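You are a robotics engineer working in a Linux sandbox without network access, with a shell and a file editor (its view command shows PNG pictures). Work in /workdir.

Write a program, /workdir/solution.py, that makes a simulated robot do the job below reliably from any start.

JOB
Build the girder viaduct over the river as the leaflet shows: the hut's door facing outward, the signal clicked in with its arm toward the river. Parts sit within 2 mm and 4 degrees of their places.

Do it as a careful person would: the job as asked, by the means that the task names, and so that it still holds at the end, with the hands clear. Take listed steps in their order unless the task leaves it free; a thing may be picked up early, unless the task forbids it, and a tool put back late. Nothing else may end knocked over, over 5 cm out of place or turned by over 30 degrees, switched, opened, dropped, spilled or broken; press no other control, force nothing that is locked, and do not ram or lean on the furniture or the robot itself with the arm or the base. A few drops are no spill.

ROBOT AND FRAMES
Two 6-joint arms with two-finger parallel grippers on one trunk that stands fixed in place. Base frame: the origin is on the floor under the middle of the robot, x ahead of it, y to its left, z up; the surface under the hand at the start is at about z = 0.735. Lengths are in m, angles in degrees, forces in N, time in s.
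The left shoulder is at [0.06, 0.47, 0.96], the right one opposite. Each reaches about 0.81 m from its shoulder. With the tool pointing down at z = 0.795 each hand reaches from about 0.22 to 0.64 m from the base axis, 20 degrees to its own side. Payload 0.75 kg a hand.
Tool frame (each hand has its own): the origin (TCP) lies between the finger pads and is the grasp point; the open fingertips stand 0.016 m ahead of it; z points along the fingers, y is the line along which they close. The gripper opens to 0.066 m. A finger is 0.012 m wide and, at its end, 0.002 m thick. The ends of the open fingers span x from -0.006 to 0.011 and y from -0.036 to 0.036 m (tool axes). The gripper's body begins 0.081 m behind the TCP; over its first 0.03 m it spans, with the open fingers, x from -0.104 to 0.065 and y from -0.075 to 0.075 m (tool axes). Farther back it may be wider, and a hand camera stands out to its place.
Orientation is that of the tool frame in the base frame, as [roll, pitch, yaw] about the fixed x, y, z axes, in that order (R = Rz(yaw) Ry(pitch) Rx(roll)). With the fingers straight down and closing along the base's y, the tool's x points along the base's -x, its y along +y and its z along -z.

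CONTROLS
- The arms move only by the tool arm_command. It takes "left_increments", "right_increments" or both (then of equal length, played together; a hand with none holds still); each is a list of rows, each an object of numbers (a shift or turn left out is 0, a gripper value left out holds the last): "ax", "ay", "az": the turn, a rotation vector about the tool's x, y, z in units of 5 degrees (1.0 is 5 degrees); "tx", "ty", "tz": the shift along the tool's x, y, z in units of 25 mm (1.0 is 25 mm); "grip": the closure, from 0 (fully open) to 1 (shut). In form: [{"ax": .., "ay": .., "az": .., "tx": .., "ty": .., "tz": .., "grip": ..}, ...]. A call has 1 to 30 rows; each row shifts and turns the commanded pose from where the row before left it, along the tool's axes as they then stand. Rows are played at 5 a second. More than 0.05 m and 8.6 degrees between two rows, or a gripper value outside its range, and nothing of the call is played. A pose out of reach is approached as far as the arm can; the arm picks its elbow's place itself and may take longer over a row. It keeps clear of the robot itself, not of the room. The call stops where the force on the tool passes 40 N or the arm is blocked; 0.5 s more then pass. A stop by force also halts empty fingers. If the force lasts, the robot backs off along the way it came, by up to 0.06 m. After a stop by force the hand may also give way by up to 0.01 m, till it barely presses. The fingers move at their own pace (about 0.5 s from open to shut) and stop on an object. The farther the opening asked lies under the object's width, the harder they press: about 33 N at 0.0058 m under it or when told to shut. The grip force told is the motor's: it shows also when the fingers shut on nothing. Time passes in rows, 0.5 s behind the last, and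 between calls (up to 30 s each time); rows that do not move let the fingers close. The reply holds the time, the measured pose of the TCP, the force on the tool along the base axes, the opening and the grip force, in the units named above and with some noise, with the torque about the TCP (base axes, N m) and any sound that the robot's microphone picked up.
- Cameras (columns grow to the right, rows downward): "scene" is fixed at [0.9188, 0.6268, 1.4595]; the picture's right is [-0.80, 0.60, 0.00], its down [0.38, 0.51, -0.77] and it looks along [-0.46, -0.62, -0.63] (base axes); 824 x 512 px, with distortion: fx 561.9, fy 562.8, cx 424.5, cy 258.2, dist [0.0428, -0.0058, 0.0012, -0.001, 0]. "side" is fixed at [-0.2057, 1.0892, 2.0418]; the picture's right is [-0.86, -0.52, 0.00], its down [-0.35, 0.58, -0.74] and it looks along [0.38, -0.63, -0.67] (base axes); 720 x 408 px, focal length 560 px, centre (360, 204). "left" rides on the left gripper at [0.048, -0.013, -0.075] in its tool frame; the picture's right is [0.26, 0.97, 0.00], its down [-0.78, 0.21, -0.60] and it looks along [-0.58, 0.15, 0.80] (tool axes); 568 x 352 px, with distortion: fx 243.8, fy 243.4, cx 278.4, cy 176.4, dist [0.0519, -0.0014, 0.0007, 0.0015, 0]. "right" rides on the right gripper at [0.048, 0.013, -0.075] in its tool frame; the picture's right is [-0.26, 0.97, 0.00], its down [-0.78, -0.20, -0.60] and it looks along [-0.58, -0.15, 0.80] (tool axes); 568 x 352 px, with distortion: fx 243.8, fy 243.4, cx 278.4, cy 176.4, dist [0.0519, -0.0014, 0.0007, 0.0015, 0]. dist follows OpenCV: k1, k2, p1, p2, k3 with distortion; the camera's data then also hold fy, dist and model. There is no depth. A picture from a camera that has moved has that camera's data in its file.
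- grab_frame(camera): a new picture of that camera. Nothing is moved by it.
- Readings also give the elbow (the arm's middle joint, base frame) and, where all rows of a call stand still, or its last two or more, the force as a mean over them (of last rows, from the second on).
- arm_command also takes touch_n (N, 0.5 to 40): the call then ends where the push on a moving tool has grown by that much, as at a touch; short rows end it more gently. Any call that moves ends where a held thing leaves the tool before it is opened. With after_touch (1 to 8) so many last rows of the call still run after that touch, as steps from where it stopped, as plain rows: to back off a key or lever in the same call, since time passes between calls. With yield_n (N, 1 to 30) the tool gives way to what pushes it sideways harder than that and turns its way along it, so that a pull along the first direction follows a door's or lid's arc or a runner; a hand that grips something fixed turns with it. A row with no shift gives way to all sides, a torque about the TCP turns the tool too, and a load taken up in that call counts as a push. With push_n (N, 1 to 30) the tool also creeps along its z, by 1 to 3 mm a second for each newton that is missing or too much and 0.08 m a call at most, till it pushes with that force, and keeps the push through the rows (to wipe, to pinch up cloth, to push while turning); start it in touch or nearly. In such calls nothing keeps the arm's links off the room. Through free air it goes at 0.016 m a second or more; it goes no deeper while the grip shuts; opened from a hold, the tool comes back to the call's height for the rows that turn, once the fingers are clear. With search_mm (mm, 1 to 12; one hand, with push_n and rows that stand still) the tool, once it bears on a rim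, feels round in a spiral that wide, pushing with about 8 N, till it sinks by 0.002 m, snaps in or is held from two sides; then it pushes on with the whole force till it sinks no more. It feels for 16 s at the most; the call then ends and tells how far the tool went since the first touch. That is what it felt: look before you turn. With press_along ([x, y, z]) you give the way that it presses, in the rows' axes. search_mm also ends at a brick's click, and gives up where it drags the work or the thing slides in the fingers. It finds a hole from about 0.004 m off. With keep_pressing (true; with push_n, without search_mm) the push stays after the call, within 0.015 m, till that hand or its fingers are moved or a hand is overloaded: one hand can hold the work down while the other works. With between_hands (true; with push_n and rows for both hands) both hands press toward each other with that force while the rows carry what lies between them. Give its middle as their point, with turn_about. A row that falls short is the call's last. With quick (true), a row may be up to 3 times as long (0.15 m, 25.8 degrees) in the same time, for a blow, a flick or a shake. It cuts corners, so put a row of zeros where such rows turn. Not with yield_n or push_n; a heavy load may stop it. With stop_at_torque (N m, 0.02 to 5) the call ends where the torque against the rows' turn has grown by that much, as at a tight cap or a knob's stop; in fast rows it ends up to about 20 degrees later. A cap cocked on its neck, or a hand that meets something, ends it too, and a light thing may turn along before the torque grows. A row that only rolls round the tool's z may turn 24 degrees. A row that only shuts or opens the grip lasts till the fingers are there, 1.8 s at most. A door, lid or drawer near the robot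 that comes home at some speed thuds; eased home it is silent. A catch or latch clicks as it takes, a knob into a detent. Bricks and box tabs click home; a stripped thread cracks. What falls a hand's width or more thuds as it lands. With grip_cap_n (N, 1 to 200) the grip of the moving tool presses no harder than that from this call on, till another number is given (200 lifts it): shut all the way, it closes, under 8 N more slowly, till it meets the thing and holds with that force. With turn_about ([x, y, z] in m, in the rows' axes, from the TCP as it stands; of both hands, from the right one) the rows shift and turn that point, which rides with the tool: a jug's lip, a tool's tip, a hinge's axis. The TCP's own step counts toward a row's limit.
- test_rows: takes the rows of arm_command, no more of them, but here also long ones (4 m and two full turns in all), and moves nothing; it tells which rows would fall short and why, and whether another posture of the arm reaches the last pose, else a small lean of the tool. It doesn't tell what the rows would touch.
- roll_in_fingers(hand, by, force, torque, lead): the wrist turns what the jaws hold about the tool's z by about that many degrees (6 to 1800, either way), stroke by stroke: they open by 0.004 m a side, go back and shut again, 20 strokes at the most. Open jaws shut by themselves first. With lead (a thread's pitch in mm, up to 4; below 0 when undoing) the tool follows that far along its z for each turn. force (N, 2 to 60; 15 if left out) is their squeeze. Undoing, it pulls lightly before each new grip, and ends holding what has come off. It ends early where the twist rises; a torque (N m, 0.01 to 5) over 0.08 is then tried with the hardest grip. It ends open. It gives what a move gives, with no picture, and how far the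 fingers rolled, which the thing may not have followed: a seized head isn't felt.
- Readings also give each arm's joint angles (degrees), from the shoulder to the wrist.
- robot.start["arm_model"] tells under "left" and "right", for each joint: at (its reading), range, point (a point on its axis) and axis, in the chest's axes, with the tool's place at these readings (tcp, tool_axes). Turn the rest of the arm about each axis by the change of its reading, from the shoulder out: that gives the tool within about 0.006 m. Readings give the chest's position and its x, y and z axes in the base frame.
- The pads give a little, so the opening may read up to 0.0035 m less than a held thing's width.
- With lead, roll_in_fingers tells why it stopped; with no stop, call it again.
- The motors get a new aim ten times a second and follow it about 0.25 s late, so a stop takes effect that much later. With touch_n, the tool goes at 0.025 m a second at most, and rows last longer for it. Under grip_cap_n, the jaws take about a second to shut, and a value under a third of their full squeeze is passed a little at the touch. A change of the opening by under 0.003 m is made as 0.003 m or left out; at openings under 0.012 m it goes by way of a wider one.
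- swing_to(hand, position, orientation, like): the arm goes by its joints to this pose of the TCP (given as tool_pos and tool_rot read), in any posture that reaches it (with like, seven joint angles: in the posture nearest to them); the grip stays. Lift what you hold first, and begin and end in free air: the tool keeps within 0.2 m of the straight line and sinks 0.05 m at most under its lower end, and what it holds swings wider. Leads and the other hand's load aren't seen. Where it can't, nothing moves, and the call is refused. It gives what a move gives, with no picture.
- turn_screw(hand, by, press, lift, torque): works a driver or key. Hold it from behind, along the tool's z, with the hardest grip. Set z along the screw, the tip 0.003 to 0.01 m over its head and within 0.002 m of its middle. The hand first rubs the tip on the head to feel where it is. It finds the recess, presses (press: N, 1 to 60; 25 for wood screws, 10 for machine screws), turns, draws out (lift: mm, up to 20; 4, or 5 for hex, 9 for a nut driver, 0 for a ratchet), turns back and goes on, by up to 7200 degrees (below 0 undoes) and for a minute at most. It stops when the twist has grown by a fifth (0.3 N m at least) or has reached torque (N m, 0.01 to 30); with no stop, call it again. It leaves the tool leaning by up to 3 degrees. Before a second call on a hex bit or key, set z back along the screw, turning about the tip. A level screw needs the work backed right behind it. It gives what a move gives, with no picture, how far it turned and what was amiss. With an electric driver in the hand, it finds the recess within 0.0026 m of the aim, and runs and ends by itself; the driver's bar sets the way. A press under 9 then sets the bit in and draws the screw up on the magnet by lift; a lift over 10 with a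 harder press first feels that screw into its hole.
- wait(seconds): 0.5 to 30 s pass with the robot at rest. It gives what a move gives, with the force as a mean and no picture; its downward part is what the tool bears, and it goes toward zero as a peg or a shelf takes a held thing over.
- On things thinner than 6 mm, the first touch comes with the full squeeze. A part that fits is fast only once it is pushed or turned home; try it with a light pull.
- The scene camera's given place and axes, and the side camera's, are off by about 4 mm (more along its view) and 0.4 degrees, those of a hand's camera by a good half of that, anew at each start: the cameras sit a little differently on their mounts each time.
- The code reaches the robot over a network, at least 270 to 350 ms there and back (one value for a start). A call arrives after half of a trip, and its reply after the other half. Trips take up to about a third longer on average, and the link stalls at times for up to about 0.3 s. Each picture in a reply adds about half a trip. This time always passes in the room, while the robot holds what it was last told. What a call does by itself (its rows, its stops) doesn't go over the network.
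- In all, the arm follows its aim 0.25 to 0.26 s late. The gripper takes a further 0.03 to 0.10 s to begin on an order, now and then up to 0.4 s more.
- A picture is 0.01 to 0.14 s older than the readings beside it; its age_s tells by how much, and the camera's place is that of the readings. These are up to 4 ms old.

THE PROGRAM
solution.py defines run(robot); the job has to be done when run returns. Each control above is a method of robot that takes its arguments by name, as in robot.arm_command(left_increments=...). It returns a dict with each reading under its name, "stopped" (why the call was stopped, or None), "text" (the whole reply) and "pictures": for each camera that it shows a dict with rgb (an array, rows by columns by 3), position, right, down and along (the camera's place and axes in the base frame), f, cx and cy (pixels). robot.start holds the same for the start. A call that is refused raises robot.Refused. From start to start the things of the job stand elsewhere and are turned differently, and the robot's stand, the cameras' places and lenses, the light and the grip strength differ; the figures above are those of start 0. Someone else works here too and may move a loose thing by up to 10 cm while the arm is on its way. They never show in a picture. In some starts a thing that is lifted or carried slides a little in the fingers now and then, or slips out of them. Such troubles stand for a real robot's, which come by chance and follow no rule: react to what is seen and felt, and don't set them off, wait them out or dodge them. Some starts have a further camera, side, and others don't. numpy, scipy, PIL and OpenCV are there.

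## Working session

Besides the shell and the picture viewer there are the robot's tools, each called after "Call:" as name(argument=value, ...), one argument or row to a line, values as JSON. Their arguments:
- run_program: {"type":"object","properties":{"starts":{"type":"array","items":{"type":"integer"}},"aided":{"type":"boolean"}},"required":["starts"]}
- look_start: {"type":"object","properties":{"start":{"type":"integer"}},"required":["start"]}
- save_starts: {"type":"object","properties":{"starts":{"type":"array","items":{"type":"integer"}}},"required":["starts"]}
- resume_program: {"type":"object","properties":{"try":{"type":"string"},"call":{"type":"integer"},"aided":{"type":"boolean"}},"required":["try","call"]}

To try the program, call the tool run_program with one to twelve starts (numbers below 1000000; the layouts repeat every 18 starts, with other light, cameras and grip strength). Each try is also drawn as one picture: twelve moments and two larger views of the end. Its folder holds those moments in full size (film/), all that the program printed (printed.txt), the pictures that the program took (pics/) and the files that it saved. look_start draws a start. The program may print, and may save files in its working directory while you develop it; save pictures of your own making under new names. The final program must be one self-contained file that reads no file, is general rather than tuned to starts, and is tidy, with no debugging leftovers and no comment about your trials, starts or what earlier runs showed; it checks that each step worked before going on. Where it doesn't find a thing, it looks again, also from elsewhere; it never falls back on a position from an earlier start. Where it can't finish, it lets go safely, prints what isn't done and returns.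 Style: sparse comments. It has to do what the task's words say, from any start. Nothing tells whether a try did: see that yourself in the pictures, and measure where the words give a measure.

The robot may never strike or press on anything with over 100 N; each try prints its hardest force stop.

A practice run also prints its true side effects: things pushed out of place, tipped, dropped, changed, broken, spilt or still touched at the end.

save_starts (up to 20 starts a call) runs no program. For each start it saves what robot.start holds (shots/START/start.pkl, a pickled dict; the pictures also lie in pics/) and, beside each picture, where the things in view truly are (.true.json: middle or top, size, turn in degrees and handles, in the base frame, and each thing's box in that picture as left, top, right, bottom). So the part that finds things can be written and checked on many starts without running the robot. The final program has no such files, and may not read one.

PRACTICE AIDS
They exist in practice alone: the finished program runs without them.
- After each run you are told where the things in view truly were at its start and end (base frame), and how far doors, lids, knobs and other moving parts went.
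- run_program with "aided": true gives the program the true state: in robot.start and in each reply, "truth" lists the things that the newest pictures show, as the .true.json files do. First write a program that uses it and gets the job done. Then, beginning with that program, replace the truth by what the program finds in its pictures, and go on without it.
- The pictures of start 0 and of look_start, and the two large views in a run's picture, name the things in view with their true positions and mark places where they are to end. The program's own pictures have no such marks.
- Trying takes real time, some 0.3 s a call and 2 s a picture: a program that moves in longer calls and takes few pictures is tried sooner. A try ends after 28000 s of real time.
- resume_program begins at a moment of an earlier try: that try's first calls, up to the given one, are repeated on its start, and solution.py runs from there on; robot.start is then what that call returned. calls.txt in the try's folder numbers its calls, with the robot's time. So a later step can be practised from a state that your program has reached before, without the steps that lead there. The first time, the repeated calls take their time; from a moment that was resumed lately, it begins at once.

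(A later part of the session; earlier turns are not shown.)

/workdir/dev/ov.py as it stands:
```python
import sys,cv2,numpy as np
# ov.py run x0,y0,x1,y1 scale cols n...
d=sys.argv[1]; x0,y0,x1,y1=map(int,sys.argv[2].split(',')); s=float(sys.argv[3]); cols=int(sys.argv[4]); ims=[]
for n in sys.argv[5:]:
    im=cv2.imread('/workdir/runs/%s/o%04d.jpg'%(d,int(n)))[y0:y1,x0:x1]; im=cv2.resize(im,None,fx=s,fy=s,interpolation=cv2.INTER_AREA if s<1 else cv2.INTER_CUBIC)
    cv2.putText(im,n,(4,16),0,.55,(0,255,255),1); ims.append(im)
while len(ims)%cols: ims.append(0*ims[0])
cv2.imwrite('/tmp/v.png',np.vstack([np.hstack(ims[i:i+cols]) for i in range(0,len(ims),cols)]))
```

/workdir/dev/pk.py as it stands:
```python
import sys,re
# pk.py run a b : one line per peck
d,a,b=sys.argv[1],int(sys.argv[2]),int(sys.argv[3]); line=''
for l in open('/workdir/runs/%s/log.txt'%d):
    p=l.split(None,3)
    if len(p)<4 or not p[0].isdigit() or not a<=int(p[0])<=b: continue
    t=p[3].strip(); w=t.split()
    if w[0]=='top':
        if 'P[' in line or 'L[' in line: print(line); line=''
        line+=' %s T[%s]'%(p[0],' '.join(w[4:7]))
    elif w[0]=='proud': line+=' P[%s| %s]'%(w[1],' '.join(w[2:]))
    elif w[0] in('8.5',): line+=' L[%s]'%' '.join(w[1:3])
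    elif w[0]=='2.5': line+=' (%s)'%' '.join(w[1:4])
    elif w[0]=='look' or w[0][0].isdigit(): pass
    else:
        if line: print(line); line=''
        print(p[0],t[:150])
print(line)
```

View /tmp/v.png

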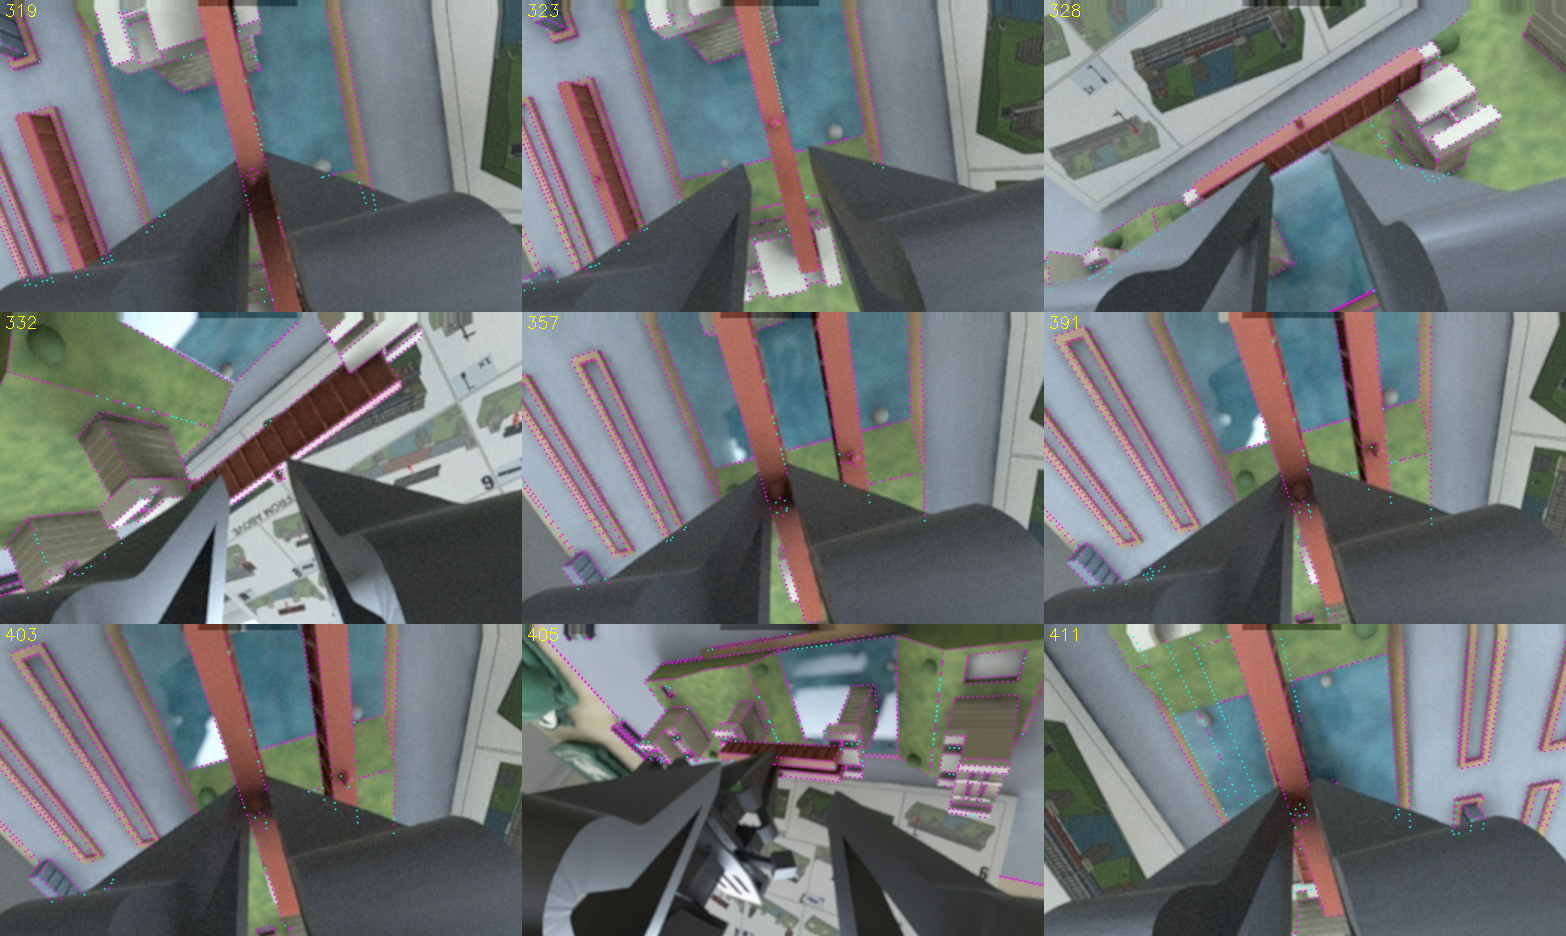

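```bash
cd /workdir; python dev/ov.py 024_start34 400,100,760,340 2.1 2 405 445; cp /tmp/v.png /tmp/v1.png; for s in 18 21 26 28 32 33 35; do echo == $s; a=$(grep "PLAN \[4\]" runs/024_start$s/log.txt | head -1 | awk '{print $1}'); b=$(grep "dumped s6" runs/024_start$s/log.txt | head -1 | awk '{print $1}'); python dev/pk.py 024_start$s $a $b | sed 's/T\[[^]]*\]//g; s/L\[[^]]*\]//g' | grep -v "shut\|dumped\|misfit\|verified long girder 1" | cut -c1-135; done | head -120
```

```text
== 18
299 verified abutment 1
299 PLAN [4] long girder  r w8 c[-12, 0, 11] > lean 16 tilt 34 lee 8 gap 7 cost 8.2
310 PLAN [4] long girder  r w7 c[-11, 0, 11] > lean 16 tilt 34 lee 8 gap 7 cost 7.4
 314  315   (1.0 -1.0 2.6) P[2.55| 0.6 -0.9 2.5 -0.0 -0.0 -0.1]
322 IN long girder after 1 trim [-0.2 -0.1  0. ]
326 PLAN [5] long girder  r w8 c[-12, 0, 11] > lean 8 tilt 31 lee 9 gap 7 cost 6.1
338 PLAN [5] long girder  r w7 c[-12, 0, 11] > lean 8 tilt 29 lee 9 gap 7 cost 4.7
 342  343   (-0.1 0.8 4.3) P[5.04| 0.6 0.9 4.3 -0.6 -1.2 -0.0]
 353  354  
 361  362   (0.3 -0.2 5.8)
 375  376   (1.1 -0.3 5.4)
 386   (0.2 1.3 6.2)
 396  397   (0.5 -1.1 3.1) P[2.38| 0.7 -1.1 2.0 -0.3 -0.5 0.2]
406 IN long girder after 6 trim [-0.5 -0.4  0. ]
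412 PLAN [6] short girder  l w8 c[11, 0, 11] > lean 16 tilt 34 lee 5 gap 4 cost 12.5

== 21
192 verified abutment 1
192 PLAN [4] long girder  l w8 c[36, 0, 11] > lean 0 tilt 30 lee 22 gap 7 cost 5.9
206 PLAN [4] long girder  l w7 c[38, 0, 11] > lean 0 tilt 29 lee 22 gap 7 cost 0.1
 210   (1.0 0.1 4.4) P[9.78| 1.1 0.3 6.2 -3.3 -0.1 1.3]
 220  221   (-0.2 -0.5 5.0) P[5.33| -0.1 0.4 3.4 1.8 0.3 0.4]
 231  232   (-0.1 -0.2 4.4) P[4.3| 0.1 -0.2 4.2 0.1 -0.0 -0.1] P[3.68| 0.4 -0.2 2.6 -1.0 -0.5 0.0] P[3.74| 0.3 -0.7 2.2 -1.5 -0.5 0.0]
 254   (0.2 0.1 3.0) P[1.8| 0.2 0.6 1.2 0.5 -0.7 0.2]
263 IN long girder after 4 trim [-0.4  0.1  0. ]
270 PLAN [5] long girder  l w8 c[0, 0, 11] > lean 0 tilt 20 lee 19 gap 7 cost 0.8
281 PLAN [5] long girder  l w7 c[-2, 0, 11] > lean 0 tilt 20 lee 18 gap 7 cost 0.7
 285   (0.1 0.6 2.6) P[3.35| -0.2 1.2 2.6 -0.7 -0.0 0.5] P[3.45| -0.2 1.4 2.6 -0.8 -0.0 0.5] P[2.07| -0.1 1.2 1.8 0.3 -0.1 0.5]
298 IN long girder after 1 trim [-0.1  0.1  0. ]
302 PLAN [6] short girder  l w8 c[-11, 0, 11] > lean 0 tilt 0 lee 22 gap 7 cost 1.1

== 26
245 verified abutment 1
245 PLAN [4] long girder  r w8 c[0, 0, 11] > lean 0 tilt 10 lee 18 gap 7 cost 0.0
256 PLAN [4] long girder  r w7 c[0, 0, 9] > lean 0 tilt 10 lee 20 gap 7 cost 0.0
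 261   (0.9 0.4 4.8) P[9.32| 0.7 0.5 5.5 3.6 0.4 0.3]
 271   (1.1 0.1 4.5)
278 rethought tall pier 0 0.47 0.7 0.9 1.5 1.9 1.2 0.5 0.2
 P[10.01| 0.7 -0.0 4.4 5.2 0.0 0.2]
 281  282   (2.8 3.3 7.3)
295 rethought long girder None 0.42 0.7 -1.2 2.2 4.2 -7.0 -4.5 -1.3
 295  296   (0.2 2.0 3.2)
303 rethought tall pier 0 0.35 0.67 -0.3 1.5 1.4 1.3 1.1 -3.0
305 rethought long girder None 0.61 0.76 0.5 1.6 1.2 -2.2 -1.0 -0.6
 P[4.65| 1.9 -0.1 1.9 -2.4 -1.8 -0.4]
308 rethought long girder None 0.58 0.64 3.0 -0.9 -4.2 4.6 2.8 0.5
310 rethought long girder None 0.51 0.75 -0.7 2.2 2.4 -6.4 -2.3 -0.8
 P[0.31| 1.9 0.5 -0.1 -0.2 -2.0 -0.2]
310 IN long girder after 4 trim [-0.5 -0.3  0. ]
316 PLAN [5] long girder  r w8 c[0, 0, 11] > lean 0 tilt 10 lee 22 gap 7 cost 0.7
328 PLAN [5] long girder  r w7 c[1, 0, 10] > lean 0 tilt 10 lee 21 gap 7 cost 0.7
331 rethought long girder None 0.59 0.76 4.9 -0.1 -4.3 1.9 0.3 -0.2
 332   (0.4 1.7 6.7)
 340   (0.3 3.0 7.3)
 348   (-0.0 4.2 7.8)
361 rethought long girder None 0.36 0.68 -2.7 -2.3 6.5 2.8 -2.7 -1.0
 361  362  363   (0.4 0.0 3.9) P[2.85| 0.7 -0.9 2.5 0.2 -1.2 0.5]
372 IN long girder after 4 trim [-0.2 -0.4  0. ]
378 PLAN [6] short girder  l w8 c[0, 0, 11] > lean 0 tilt 30 lee 26 gap 7 cost 1.2

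== 28
225 verified abutment 1
225 PLAN [4] long girder  r w8 c[-12, 0, 11] > lean 4 tilt 40 lee 6 gap 7 cost 5.0
237 PLAN [4] long girder  r w7 c[-13, 0, 12] > lean 4 tilt 40 lee 6 gap 7 cost 3.8
 241   (0.1 -0.4 4.5) P[4.78| -0.0 -0.5 4.4 0.3 -0.5 0.1] P[0.76| -0.1 -1.4 0.6 -0.1 -0.3 0.0]
251 IN long girder after 1 trim [-0.1 -0.1  0. ]
255 suspect signal None 2
262 PLAN [5] long girder  l w8 c[24, 0, 11] > lean 0 tilt 30 lee 10 gap 7 cost 4.9
278 PLAN [5] long girder  l w7 c[24, 0, 12] > lean 0 tilt 26 lee 9 gap 7 cost 2.8
 282  
 289  290   (-0.2 -0.5 4.8) P[6.99| -0.2 -1.0 5.3 -1.6 0.1 -0.5]
 300  301  
 312  313   (-0.6 0.1 -0.3) P[0.06| 0.2 0.1 -0.1 0.1 -2.1 -0.3]
322 IN long girder after 4 trim [-0.1  0.3  0. ]
328 suspect signal None 2

== 32
229 verified abutment 1
229 PLAN [4] long girder  l w8 c[0, 0, 11] > lean 0 tilt 20 lee 16 gap 7 cost 0.1
240 PLAN [4] long girder  l w7 c[0, 0, 9] > lean 0 tilt 20 lee 16 gap 7 cost 0.1
 245   (0.0 -0.5 2.3) P[2.77| -0.3 -0.6 2.2 -0.5 0.5 -0.1]
252 IN long girder after 1 trim [-0.2  0.1  0. ]
256 rethought long girder 4 0.68 0.8 -0.9 1.8 4.8 2.5 3.6 -0.2
263 PLAN [5] long girder  l w8 c[50, 0, 11] > lean 0 tilt 30 lee 27 gap 7 cost 10.6
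275 PLAN [5] long girder  l w7 c[51, 0, 9] > r w8 c[-24, 0, 11] > l w8 c[0, 0, 11] > lean 0 tilt 10 lee 18 gap 7 cost 24.3
301 PLAN [5] long girder  r w7 c[-24, 1, 14] > l w8 c[0, 0, 11] > lean 0 tilt 10 lee 18 gap 7 cost 12.2
308 rethought long girder None 0.52 0.71 -6.7 -0.2 -10.9 -2.3 1.6 3.3
308 TROUBLE the long girder has moved
308 PLAN [5] long girder  r w7 c[-17, 1, 2] > l w8 c[12, 0, 11] > lean 0 tilt 10 lee 20 gap 7 cost 12.4
313 rethought long girder None 0.57 0.69 -0.2 0.0 2.7 -0.3 0.2 -0.7
317 rethought long girder None 0.55 0.75 -3.7 0.2 -6.2 -1.1 -0.2 2.2
329 PLAN [5] long girder  l w7 c[9, 0, 15] > lean 0 tilt 9 lee 21 gap 7 cost 0.0
 333   (-1.5 0.2 3.4) P[3.48| -1.4 0.2 2.9 -0.6 0.3 0.1] P[3.5| -1.1 -0.8 2.6 -0.8 0.4 0.1] P[5.2| -0.3 -1.6 3.6 -1.5 0.2 0.2]
 349  350   (1.0 -1.1 7.6)
 358  359   (1.0 -0.3 7.1)
372 rethought long girder None 0.5 0.71 -6.9 -3.3 4.1 6.2 -3.0 0.1
 372  373   (-0.7 0.1 4.7)
382 rethought long girder None 0.32 0.66 -0.3 -1.2 1.1 0.6 -3.2 1.5
 P[5.95| -0.9 -3.0 5.7 -0.2 -1.3 -1.9]
385 rethought long girder None 0.58 0.77 2.6 0.8 -3.5 -3.7 2.4 -1.1
387 rethought long girder None 0.55 0.67 4.7 -0.0 1.1 0.0 2.4 5.3
 387  388   (1.7 -1.2 5.5)
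396 rethought long girder None 0.55 0.73 0.0 -0.8 -9.1 -0.8 11.5 -2.1
398 rethought long girder None 0.39 0.67 -4.0 -0.9 8.1 5.3 -6.8 1.5
 398  399   (0.6 1.6 2.0)
408 rethought long girder None 0.48 0.66 0.9 -0.6 0.0 -0.8 -1.7 0.9
 P[1.79| 0.9 0.5 1.0 -0.7 -0.2 -0.7]
408 IN long girder after 6 trim [-0.1  0.7  0. ]
414 PLAN [6] short girder  l w8 c[0, 0, 11] > lean 0 tilt 0 lee 19 gap 7 cost 0.0

== 33
216 verified abutment 1
216 PLAN [4] long girder  r w8 c[0, 0, 11] > lean 0 tilt 20 lee 12 gap 7 cost 1.1
229 PLAN [4] long girder  r w7 c[1, 0, 11] > lean 0 tilt 19 lee 12 gap 7 cost 0.3
 233  234   (0.6 0.9 2.9)
241 rethought tall pier 0 0.46 0.73 -0.3 0.4 0.9 -0.4 0.7 -0.1
 P[5.41| 0.6 0.5 2.7 2.6 -0.4 -0.2]
 244   (-0.0 1.4 4.6)
251 rethought tall pier 0 0.46 0.75 -0.0 0.1 0.6 -1.1 0.4 0.1
```

View /tmp/v1.png

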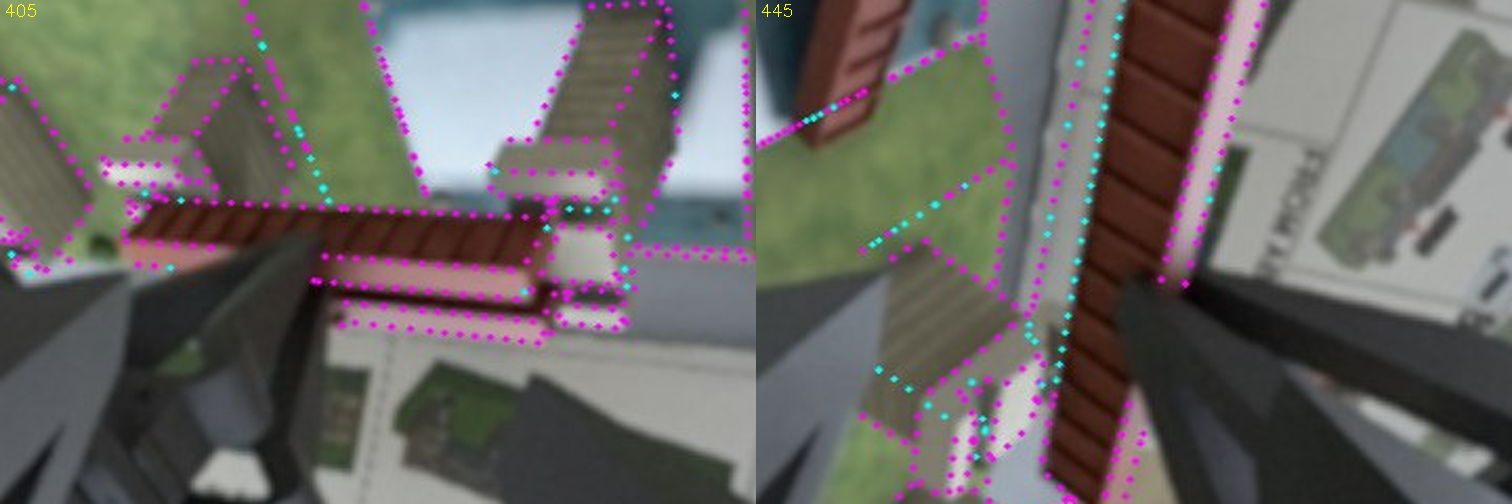

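```bash
cd /workdir; awk '$1>=256 && $1<=316' runs/024_start26/log.txt | grep "look\|reth" | cut -c1-5,17-130; python dev/ov.py 024_start26 130,0,1000,560 0.6 3 260 268 278 293 295 303 305 308 310
```

```text
 256 look right 0.77 long girder 0.65 moved 1.0 -1.0 -1.0 3.4 0.2 0.5 
 260 look right 0.78 long girder 0.73 moved 0.1 0.6 -2.3 -0.9 3.5 0.5 
 268 look right 0.78 long girder 0.76 moved 0.2 -0.0 -0.9 0.4 3.1 0.0 
 271 look right 0.77 long girder 0.74 moved 0.3 -0.0 -0.5 0.3 0.4 0.1 [('short deck', 0.1)]
 278    rethought tall pier 0 0.47 0.7 0.9 1.5 1.9 1.2 0.5 0.2
 278 look right 0.78 long girder 0.73 moved 0.0 -0.1 0.1 0.0 4.1 -0.0 
 281 look right 0.76 long girder 0.72 moved 0.6 -0.1 -0.1 0.6 -0.5 -0.0 [('short deck', 0.41)]
 293 look right 0.77 long girder 0.73 moved 0.5 0.1 -0.1 -0.3 0.6 0.0 [('short deck', 0.37)]
 295    rethought long girder None 0.42 0.7 -1.2 2.2 4.2 -7.0 -4.5 -1.3
 295 look left 0.77 long girder 0.7 moved -1.2 2.2 4.2 -7.0 -4.5 -1.3 
 303    rethought tall pier 0 0.35 0.67 -0.3 1.5 1.4 1.3 1.1 -3.0
 303 look right 0.76 long girder 0.58 moved -0.9 -0.5 -1.6 0.8 -1.3 1.3 [('tall pier', 0.35)]
 305    rethought long girder None 0.61 0.76 0.5 1.6 1.2 -2.2 -1.0 -0.6
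 305 look left 0.77 long girder 0.76 moved 0.2 1.6 2.0 -2.3 -2.1 -0.8 
 308    rethought long girder None 0.58 0.64 3.0 -0.9 -4.2 4.6 2.8 0.5
 308 look right 0.77 long girder 0.64 moved 3.4 -2.0 -5.5 5.0 5.6 0.5 [('short girder', 0.28)]
 310    rethought long girder None 0.51 0.75 -0.7 2.2 2.4 -6.4 -2.3 -0.8
 310 look left 0.77 long girder 0.75 moved -2.9 1.4 5.1 -5.1 -3.5 -0.8 
 316 look right 0.77 long girder 0.76 moved -0.2 0.0 -0.1 -0.2 0.6 -0.3 
```

View /tmp/v.png

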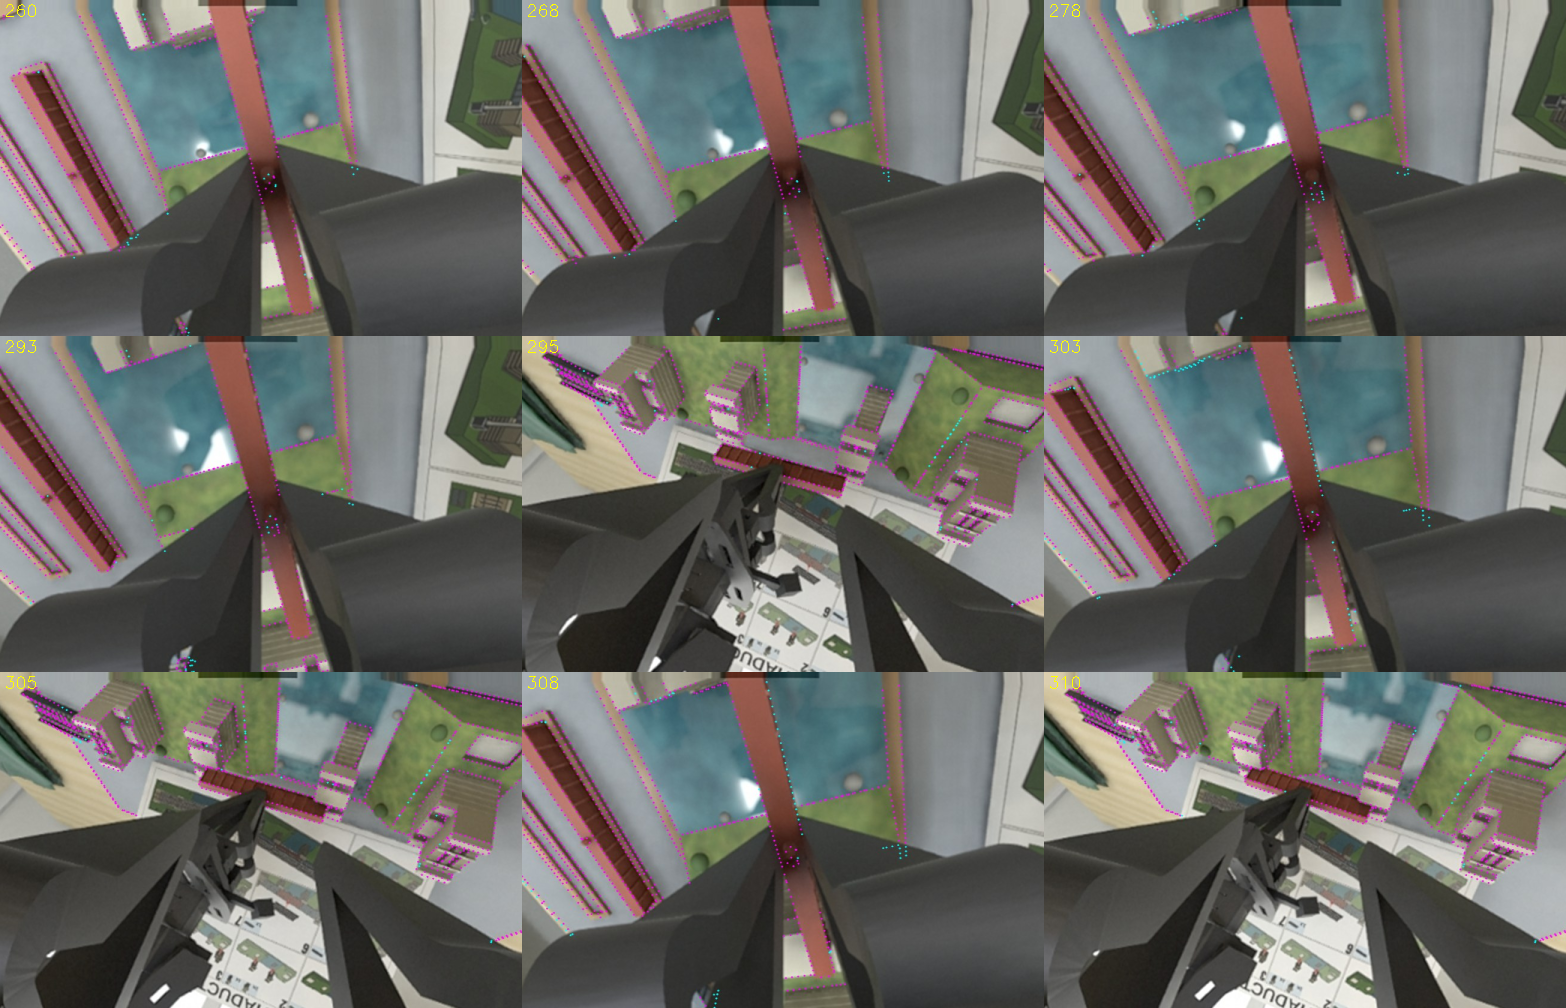

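```bash
cd /workdir; wc -l src/*.py; ls
```

```text
    91 src/a_math.py
    23 src/b_tones.py
   145 src/c_solids.py
   189 src/d_parts.py
   194 src/e_view.py
   102 src/f_arm.py
   277 src/g_world.py
    81 src/h_space.py
   236 src/i_rig.py
   298 src/j_find.py
   202 src/k_plan.py
   321 src/l_skills.py
   269 src/m_main.py
  2428 total
dev
exp
pics
runs
shots
solution.py
src
start0
```

```bash
cd /workdir; cat src/g_world.py
```

```text
# ---------------------------------------------------------------- the world, as a Kalman filter

SLACK = np.array([0.03, 0.03, 0.04, 0.06, 0.06, 0.1]) * DEG
SEEN, SURE = 0.42, 0.55  # shares of its edges that a thing must show to be followed, and to be relied on
ENOUGH = 9  # edge points needed to tell either way
PLAY = {kind: spread((0.6, 0.6, 0.25), (0.4, 0.4, 0.6)) if "deck" in kind else spread((0.4, 0.4, 0.2), (0.6, 0.6, 0.4))
        if "girder" in kind else spread(0.18, (0.2, 0.2, 0.5)) for kind in KIT}  # of a part in its seat


class Body(Rigid):
    def __init__(self, kind, local=None, arm=None, model=None):
        super().__init__(local, arm)
        self.kind, self.model = kind, model or MODELS[kind]
        self.step = None  # of the leaflet, once it is built in
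        self.last = None  # where it was when it went missing
        self.unwanted = False  # to be laid aside
        self.failures, self.excused = [], 0
        self.misses = 0  # pictures in a row that did not show it where it is thought to be
        self.eyes = []  # where it was last looked at from
        self.support = None  # in the last picture, if that could tell


class World:
    """Estimates the arms' errors, the cameras' places and the things' poses together."""

    def __init__(self, start):
        self.rng = np.random.default_rng(0)
        self.P = np.zeros((0, 0))
        self.rigids = []
        self.arms = {hand: Arm(hand, start) for hand in HANDS}
        self.cameras, self.jaws = {}, {}
        for hand, arm in self.arms.items():
            arm.slot = self.extend(np.diag(np.r_[np.array([1, 1, 1, 3, 3, 4.5]) * DEG, SLACK] ** 2))
            self.add(arm.base, spread((8, 8, 3), (0.4, 0.4, 0.1)))
            self.cameras[hand] = self.add(arm.camera, self.mounting(arm.camera, 2, 0.25))
            self.jaws[hand] = [self.add(Body("finger", T, arm, FINGERS[s]), spread(0.25, 0.5))
                               for s in SIDES for T in [frame(None, (0, s * arm.width / 2, 0))]]
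        for name in set(start["pictures"]) - set(HANDS):
            camera = Rigid(given_pose(start["pictures"][name]))
            self.cameras[name] = self.add(camera, self.mounting(camera, 4, 0.45))
        self.river, self.board = (self.add(Body(kind), np.zeros((6, 6))) for kind in ("river scene", "board"))
        self.parts = [self.add(Body(kind), np.zeros((6, 6))) for kind, count in KIT.items() for _ in range(count)]

    @staticmethod
    def mounting(camera, mm, deg):
        turn = twice(camera.local[:3, :3])
        return turn @ spread((mm, mm, 2 * mm), deg) @ turn.T

    def extend(self, cov):
        n = len(self.P)
        self.P = np.pad(self.P, (0, len(cov)))
        self.P[n:, n:] = cov
        return slice(n, len(self.P))

    def add(self, rigid, cov):
        rigid.slot = self.extend(cov)
        self.rigids.append(rigid)
        return rigid

    def bodies(self):
        return [b for b in [self.river, self.board] + self.parts if b.local is not None]

    def still_life(self, without=()):
        posed = [(b.model, b.pose) for b in self.bodies() if not b.arm and b not in without]
        return posed + ([] if self.board.local is None else [(MODELS["leaflet"], self.board.pose)])

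    def moving(self, camera):
        posed = [(b.model, b.pose) for b in self.parts if b.arm]
        return posed + [solid for hand, arm in self.arms.items() for solid in arm.solids(hand == camera)]

    def tool_motion(self, arm):
        A = np.zeros((6, len(self.P)))
        A[:, arm.slot] = np.tile(arm.jacobian(), 2)
        A[:, arm.base.slot] = carry(arm.pose()[:3, 3] - arm.base.local[:3, 3])
        return A

    def motion(self, rigid):
        """The nudge of this pose for each change of the state."""
        A, turn = np.zeros((6, len(self.P))), np.eye(6)
        if rigid.arm:
            tool = rigid.arm.pose()
            A, turn = carry(rigid.pose[:3, 3] - tool[:3, 3]) @ self.tool_motion(rigid.arm), twice(tool[:3, :3])
        A[:, rigid.slot] = turn
        return A

    def relative(self, rigid, other):
        return self.motion(rigid) - carry(rigid.pose[:3, 3] - other.pose[:3, 3]) @ self.motion(other)

    def doubt(self, body, other=None):
        """How far this body's ends may be from where they are thought to be, against the river or another thing."""
        A = self.relative(body, other or self.river)
        variance = np.diag(A @ self.P @ A.T)
        return np.sqrt(variance[:3].sum() + variance[3:].sum() * min(body.model.radius, 60) ** 2 / 2)

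    def shift(self, dx):
        for arm in self.arms.values():
            arm.bias, arm.slack = np.array([arm.bias, arm.slack]) + dx[arm.slot].reshape(2, 6)
        for rigid in self.rigids:
            if rigid.local is not None:
                rigid.local = nudged(rigid.local, dx[rigid.slot])

    def redefine(self, rigid, A, cov):
        """Makes this pose's error A times the state's, plus fresh noise."""
        F = np.eye(len(self.P))
        F[rigid.slot] = A
        self.P = F @ self.P @ F.T
        self.P[rigid.slot, rigid.slot] += cov

    def put(self, body, pose, cov, beside=None):
        body.local, body.arm = pose, None
        A = carry(pose[:3, 3] - beside.pose[:3, 3]) @ self.motion(beside) if beside else 0
        self.redefine(body, A, cov)

    def loosen(self, body, mm, deg):
        """Allows for a slide and a turn of about this much; a held part turns most easily about the pinch."""
        if body.arm:
            C = carry(body.local[:3, 3] - PINCH)
            self.P[body.slot, body.slot] += C @ spread((mm, mm / 4, mm), (deg / 4, deg, deg / 4)) @ C.T
        else:
            self.P[body.slot, body.slot] += spread((mm, mm, mm / 2), (deg / 2, deg / 2, deg))

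    def misfit(self, body, step):
        """How far a part is off this step's place, 1 being as much as is safe, and the nearest right pose."""
        kind, place = LEAFLET[step]
        seats = self.river.pose @ place @ TWINS[kind]
        errors = [max(np.linalg.norm(d[:3]) / 1.8, np.linalg.norm(d[3:]) / (3.5 * DEG)) for d in (offset(T, body.pose) for T in seats)]
        return min(errors), seats[np.argmin(errors)]

    def settle(self, body, kept):
        """Draws a built part toward its seat, in which it has a little play."""
        seat = self.misfit(body, body.step)[1]
        body.local = nudged(seat, kept * offset(seat, body.local))
        self.redefine(body, self.motion(body) - (1 - kept) * self.relative(body, self.river), (1 - kept ** 2) * PLAY[body.kind])

    def lose(self, body):
        body.last, body.step, body.misses, body.unwanted = body.pose[:3, 3], None, 0, False
        if body.arm:
            body.arm.held = None
        body.local = body.arm = None

    def attach(self, body, arm, grasp):
        """Notes that the fingers have centred and squared this part."""
        local = inv(arm.pose()) @ body.pose
        if body.arm:
            body.arm.held = None
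        pinch = apply(local @ grasp, PINCH[None])[0]
        turn = np.cross(local[:3, :3] @ grasp[:3, 1], (0, 1, 0))
        C = carry(local[:3, 3] - pinch)
        body.local, body.arm = nudged(local, C @ np.r_[0, -pinch[1], 0, turn]), arm
        arm.held, arm.gripped = body, arm.width
        self.redefine(body, 0, C @ spread((1, 0.5, 1), (1.5, 2, 1)) @ C.T)

    def jolt(self):
        """Allows for the board having been pushed a little, with all that is on it."""
        G = np.zeros((len(self.P), 6))
        for body in self.bodies():
            if not body.arm:
                G[body.slot] = carry(body.pose[:3, 3] - self.river.pose[:3, 3])
        self.P += G @ spread((1.5, 1.5, 0), (0, 0, 0.2)) @ G.T

    def read(self, reply):
        """Takes in the motors' readings; what is loose in a joint changes as that joint moves."""
        for arm in self.arms.values():
            before = arm.joints
            arm.read(reply)
            kept = np.exp(-np.abs(arm.joints - before) / (25 * DEG))
            k = np.arange(arm.slot.start + 6, arm.slot.stop)
            self.P[k] *= kept[:, None]
            self.P[:, k] *= kept
            self.P[k, k] += SLACK ** 2 * (1 - kept ** 2)
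            arm.slack = arm.slack * kept

    def sight(self, view, camera, bodies):
        eye = self.cameras[camera]
        view.pose = eye.pose
        stage = Stage(view, self.still_life() + self.moving(camera))
        seen = [(b, Edges(stage, b.model, b.pose)) for b in bodies]
        return [(b, edges, self.relative(b, eye)) for b, edges in seen if len(edges) > 2]

    def fit(self, sightings, total, widths):
        """The change of state that fits these edges, when the state has already been changed by total."""
        dx, H = np.zeros(len(self.P)), 0
        for width in widths:
            H, g = np.zeros_like(self.P), np.zeros(len(self.P))
            for _, edges, A in sightings:
                weight, target = edges.information(edges.jacobian @ (A @ dx), width)
                own = edges.jacobian.T @ (edges.jacobian * weight[:, None])
                blunt = np.linalg.inv(np.eye(6) + own @ spread(0.04, 0.03))
                H += A.T @ (blunt @ own @ A)
                g += A.T @ (blunt @ (edges.jacobian.T @ (weight * target)))
            dx = np.linalg.solve(np.eye(len(H)) + self.P @ H, self.P @ g - total)
        return dx, H

    def track(self, view, camera, bodies, least=SEEN):
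        """Fits these bodies to a picture; tells the share of their edges found, or None if too few are in view."""
        sightings = self.sight(view, camera, bodies)
        if sum(edges.contrast.sum() for _, edges, _ in sightings) < ENOUGH:
            return None
        body, edges, A = max(sightings, key=lambda s: len(s[1]))
        cov = A @ self.P @ A.T + spread(0.01, 0.01)
        wander = np.sqrt(np.mean(np.concatenate([((e.jacobian @ (B @ self.P @ B.T)) * e.jacobian).sum(1)
                                                 for _, e, B in sightings])))
        starts = [np.zeros(6)]
        if wander > 1.1:
            starts = sweep([s[1] for s in sightings], body.pose[:3, 3], cov, self.rng)[0][:3]
        results = []
        for d in starts:
            total = self.P @ A.T @ np.linalg.solve(cov, d)
            self.shift(total)
            for reach, widths in ((4, (1.8, 1.4, 1.1)), (2.5, (1, 0.8, 0.7)))[int(wander < 0.5):]:
                seen = [(b, e.measure(reach), B) for b, e, B in self.sight(view, camera, bodies)]
                dx, H = self.fit(seen, total, widths)
                self.shift(dx)
                total = total + dx
            shares = np.array([(e.support(e.jacobian @ (B @ dx)), e.contrast.sum()) for _, e, B in seen]).reshape(-1, 2)
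            share = shares[:, 0] @ shares[:, 1] / (shares[:, 1].sum() + 1e-9)
            strain = (A @ total) @ np.linalg.solve(cov, A @ total)
            results.append((share - 0.002 * strain, share, total, H, seen, shares))
            self.shift(-total)
        _, share, total, H, seen, shares = max(results, key=lambda r: r[0])
        for (b, _, _), (own, mass) in zip(seen, shares):
            b.support = own if mass >= ENOUGH else None
        if share >= least:
            self.shift(total)
            self.P = np.linalg.solve(np.eye(len(H)) + self.P @ H, self.P)
            self.P = (self.P + self.P.T) / 2
        view.pose = self.cameras[camera].pose
        return share

    def observe(self, view, camera, focus=None):
        """Takes in a picture: first the things that are well known, then the others one by one."""
        bodies = self.bodies()
        for b in bodies:
            b.support = None
            if b.step is not None:
                self.settle(b, 0.9)
            elif b is not self.river:
                self.loosen(b, 0.02, 0.02)
        firm = [b for b in bodies if not b.arm and self.doubt(b) < 1]
        share = self.track(view, camera, firm)
        for b in bodies:
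            if b not in firm:
                self.track(view, camera, [b])
        for b in self.parts:
            if b.local is not None and b.support is not None and camera in HANDS:
                self.question(view, camera, b, b is focus)
        return share

    def question(self, view, camera, body, keenly):
        """Tries other poses for a part that does not show well, and counts the pictures that speak against it."""
        built, odd = body.step is not None, False
        if body.support < ((0.4, 0.62), (0.5, 0.8))[built][keenly]:
            odd = self.rethink(view, camera, body, body.local, 0.15 - keenly * (0.05 if built else 0.1))
        if keenly and body.arm:
            for turn in np.outer((15, 30, 45, 60, 80), SIDES).ravel():
                if body.support < SURE:
                    R = rot(1, turn * DEG)
                    self.rethink(view, camera, body, frame(R, PINCH - R @ PINCH) @ body.local, 0.1)
        elif keenly and body.kind == "hut":
            odd |= self.rethink(view, camera, body, body.local @ frame(rot(2, np.pi)), 0.03)
        body.misses = body.misses + 1 if body.support < 0.33 or built and odd else 0

    def rethink(self, view, camera, body, guess, gain):
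        """Tells whether another pose near the guess fits the picture better by this much; a loose part is moved there."""
        before = self.P.copy(), body.local, body.support
        least = max(body.support + gain, SURE)
        body.local = guess
        self.loosen(body, 5, 12 if body.arm else 6)
        better = (self.track(view, camera, [body], least) or 0) >= least and body.support is not None
        LOG("   rethought", body.kind, body.step, before[2], body.support, degs(offset(before[1], body.local))) if better else None  #dev
        if body.step is not None:
            better = better and self.misfit(body, body.step)[0] > 1.1
        if body.step is not None or not better:
            self.P, body.local, body.support = before
        return better
```

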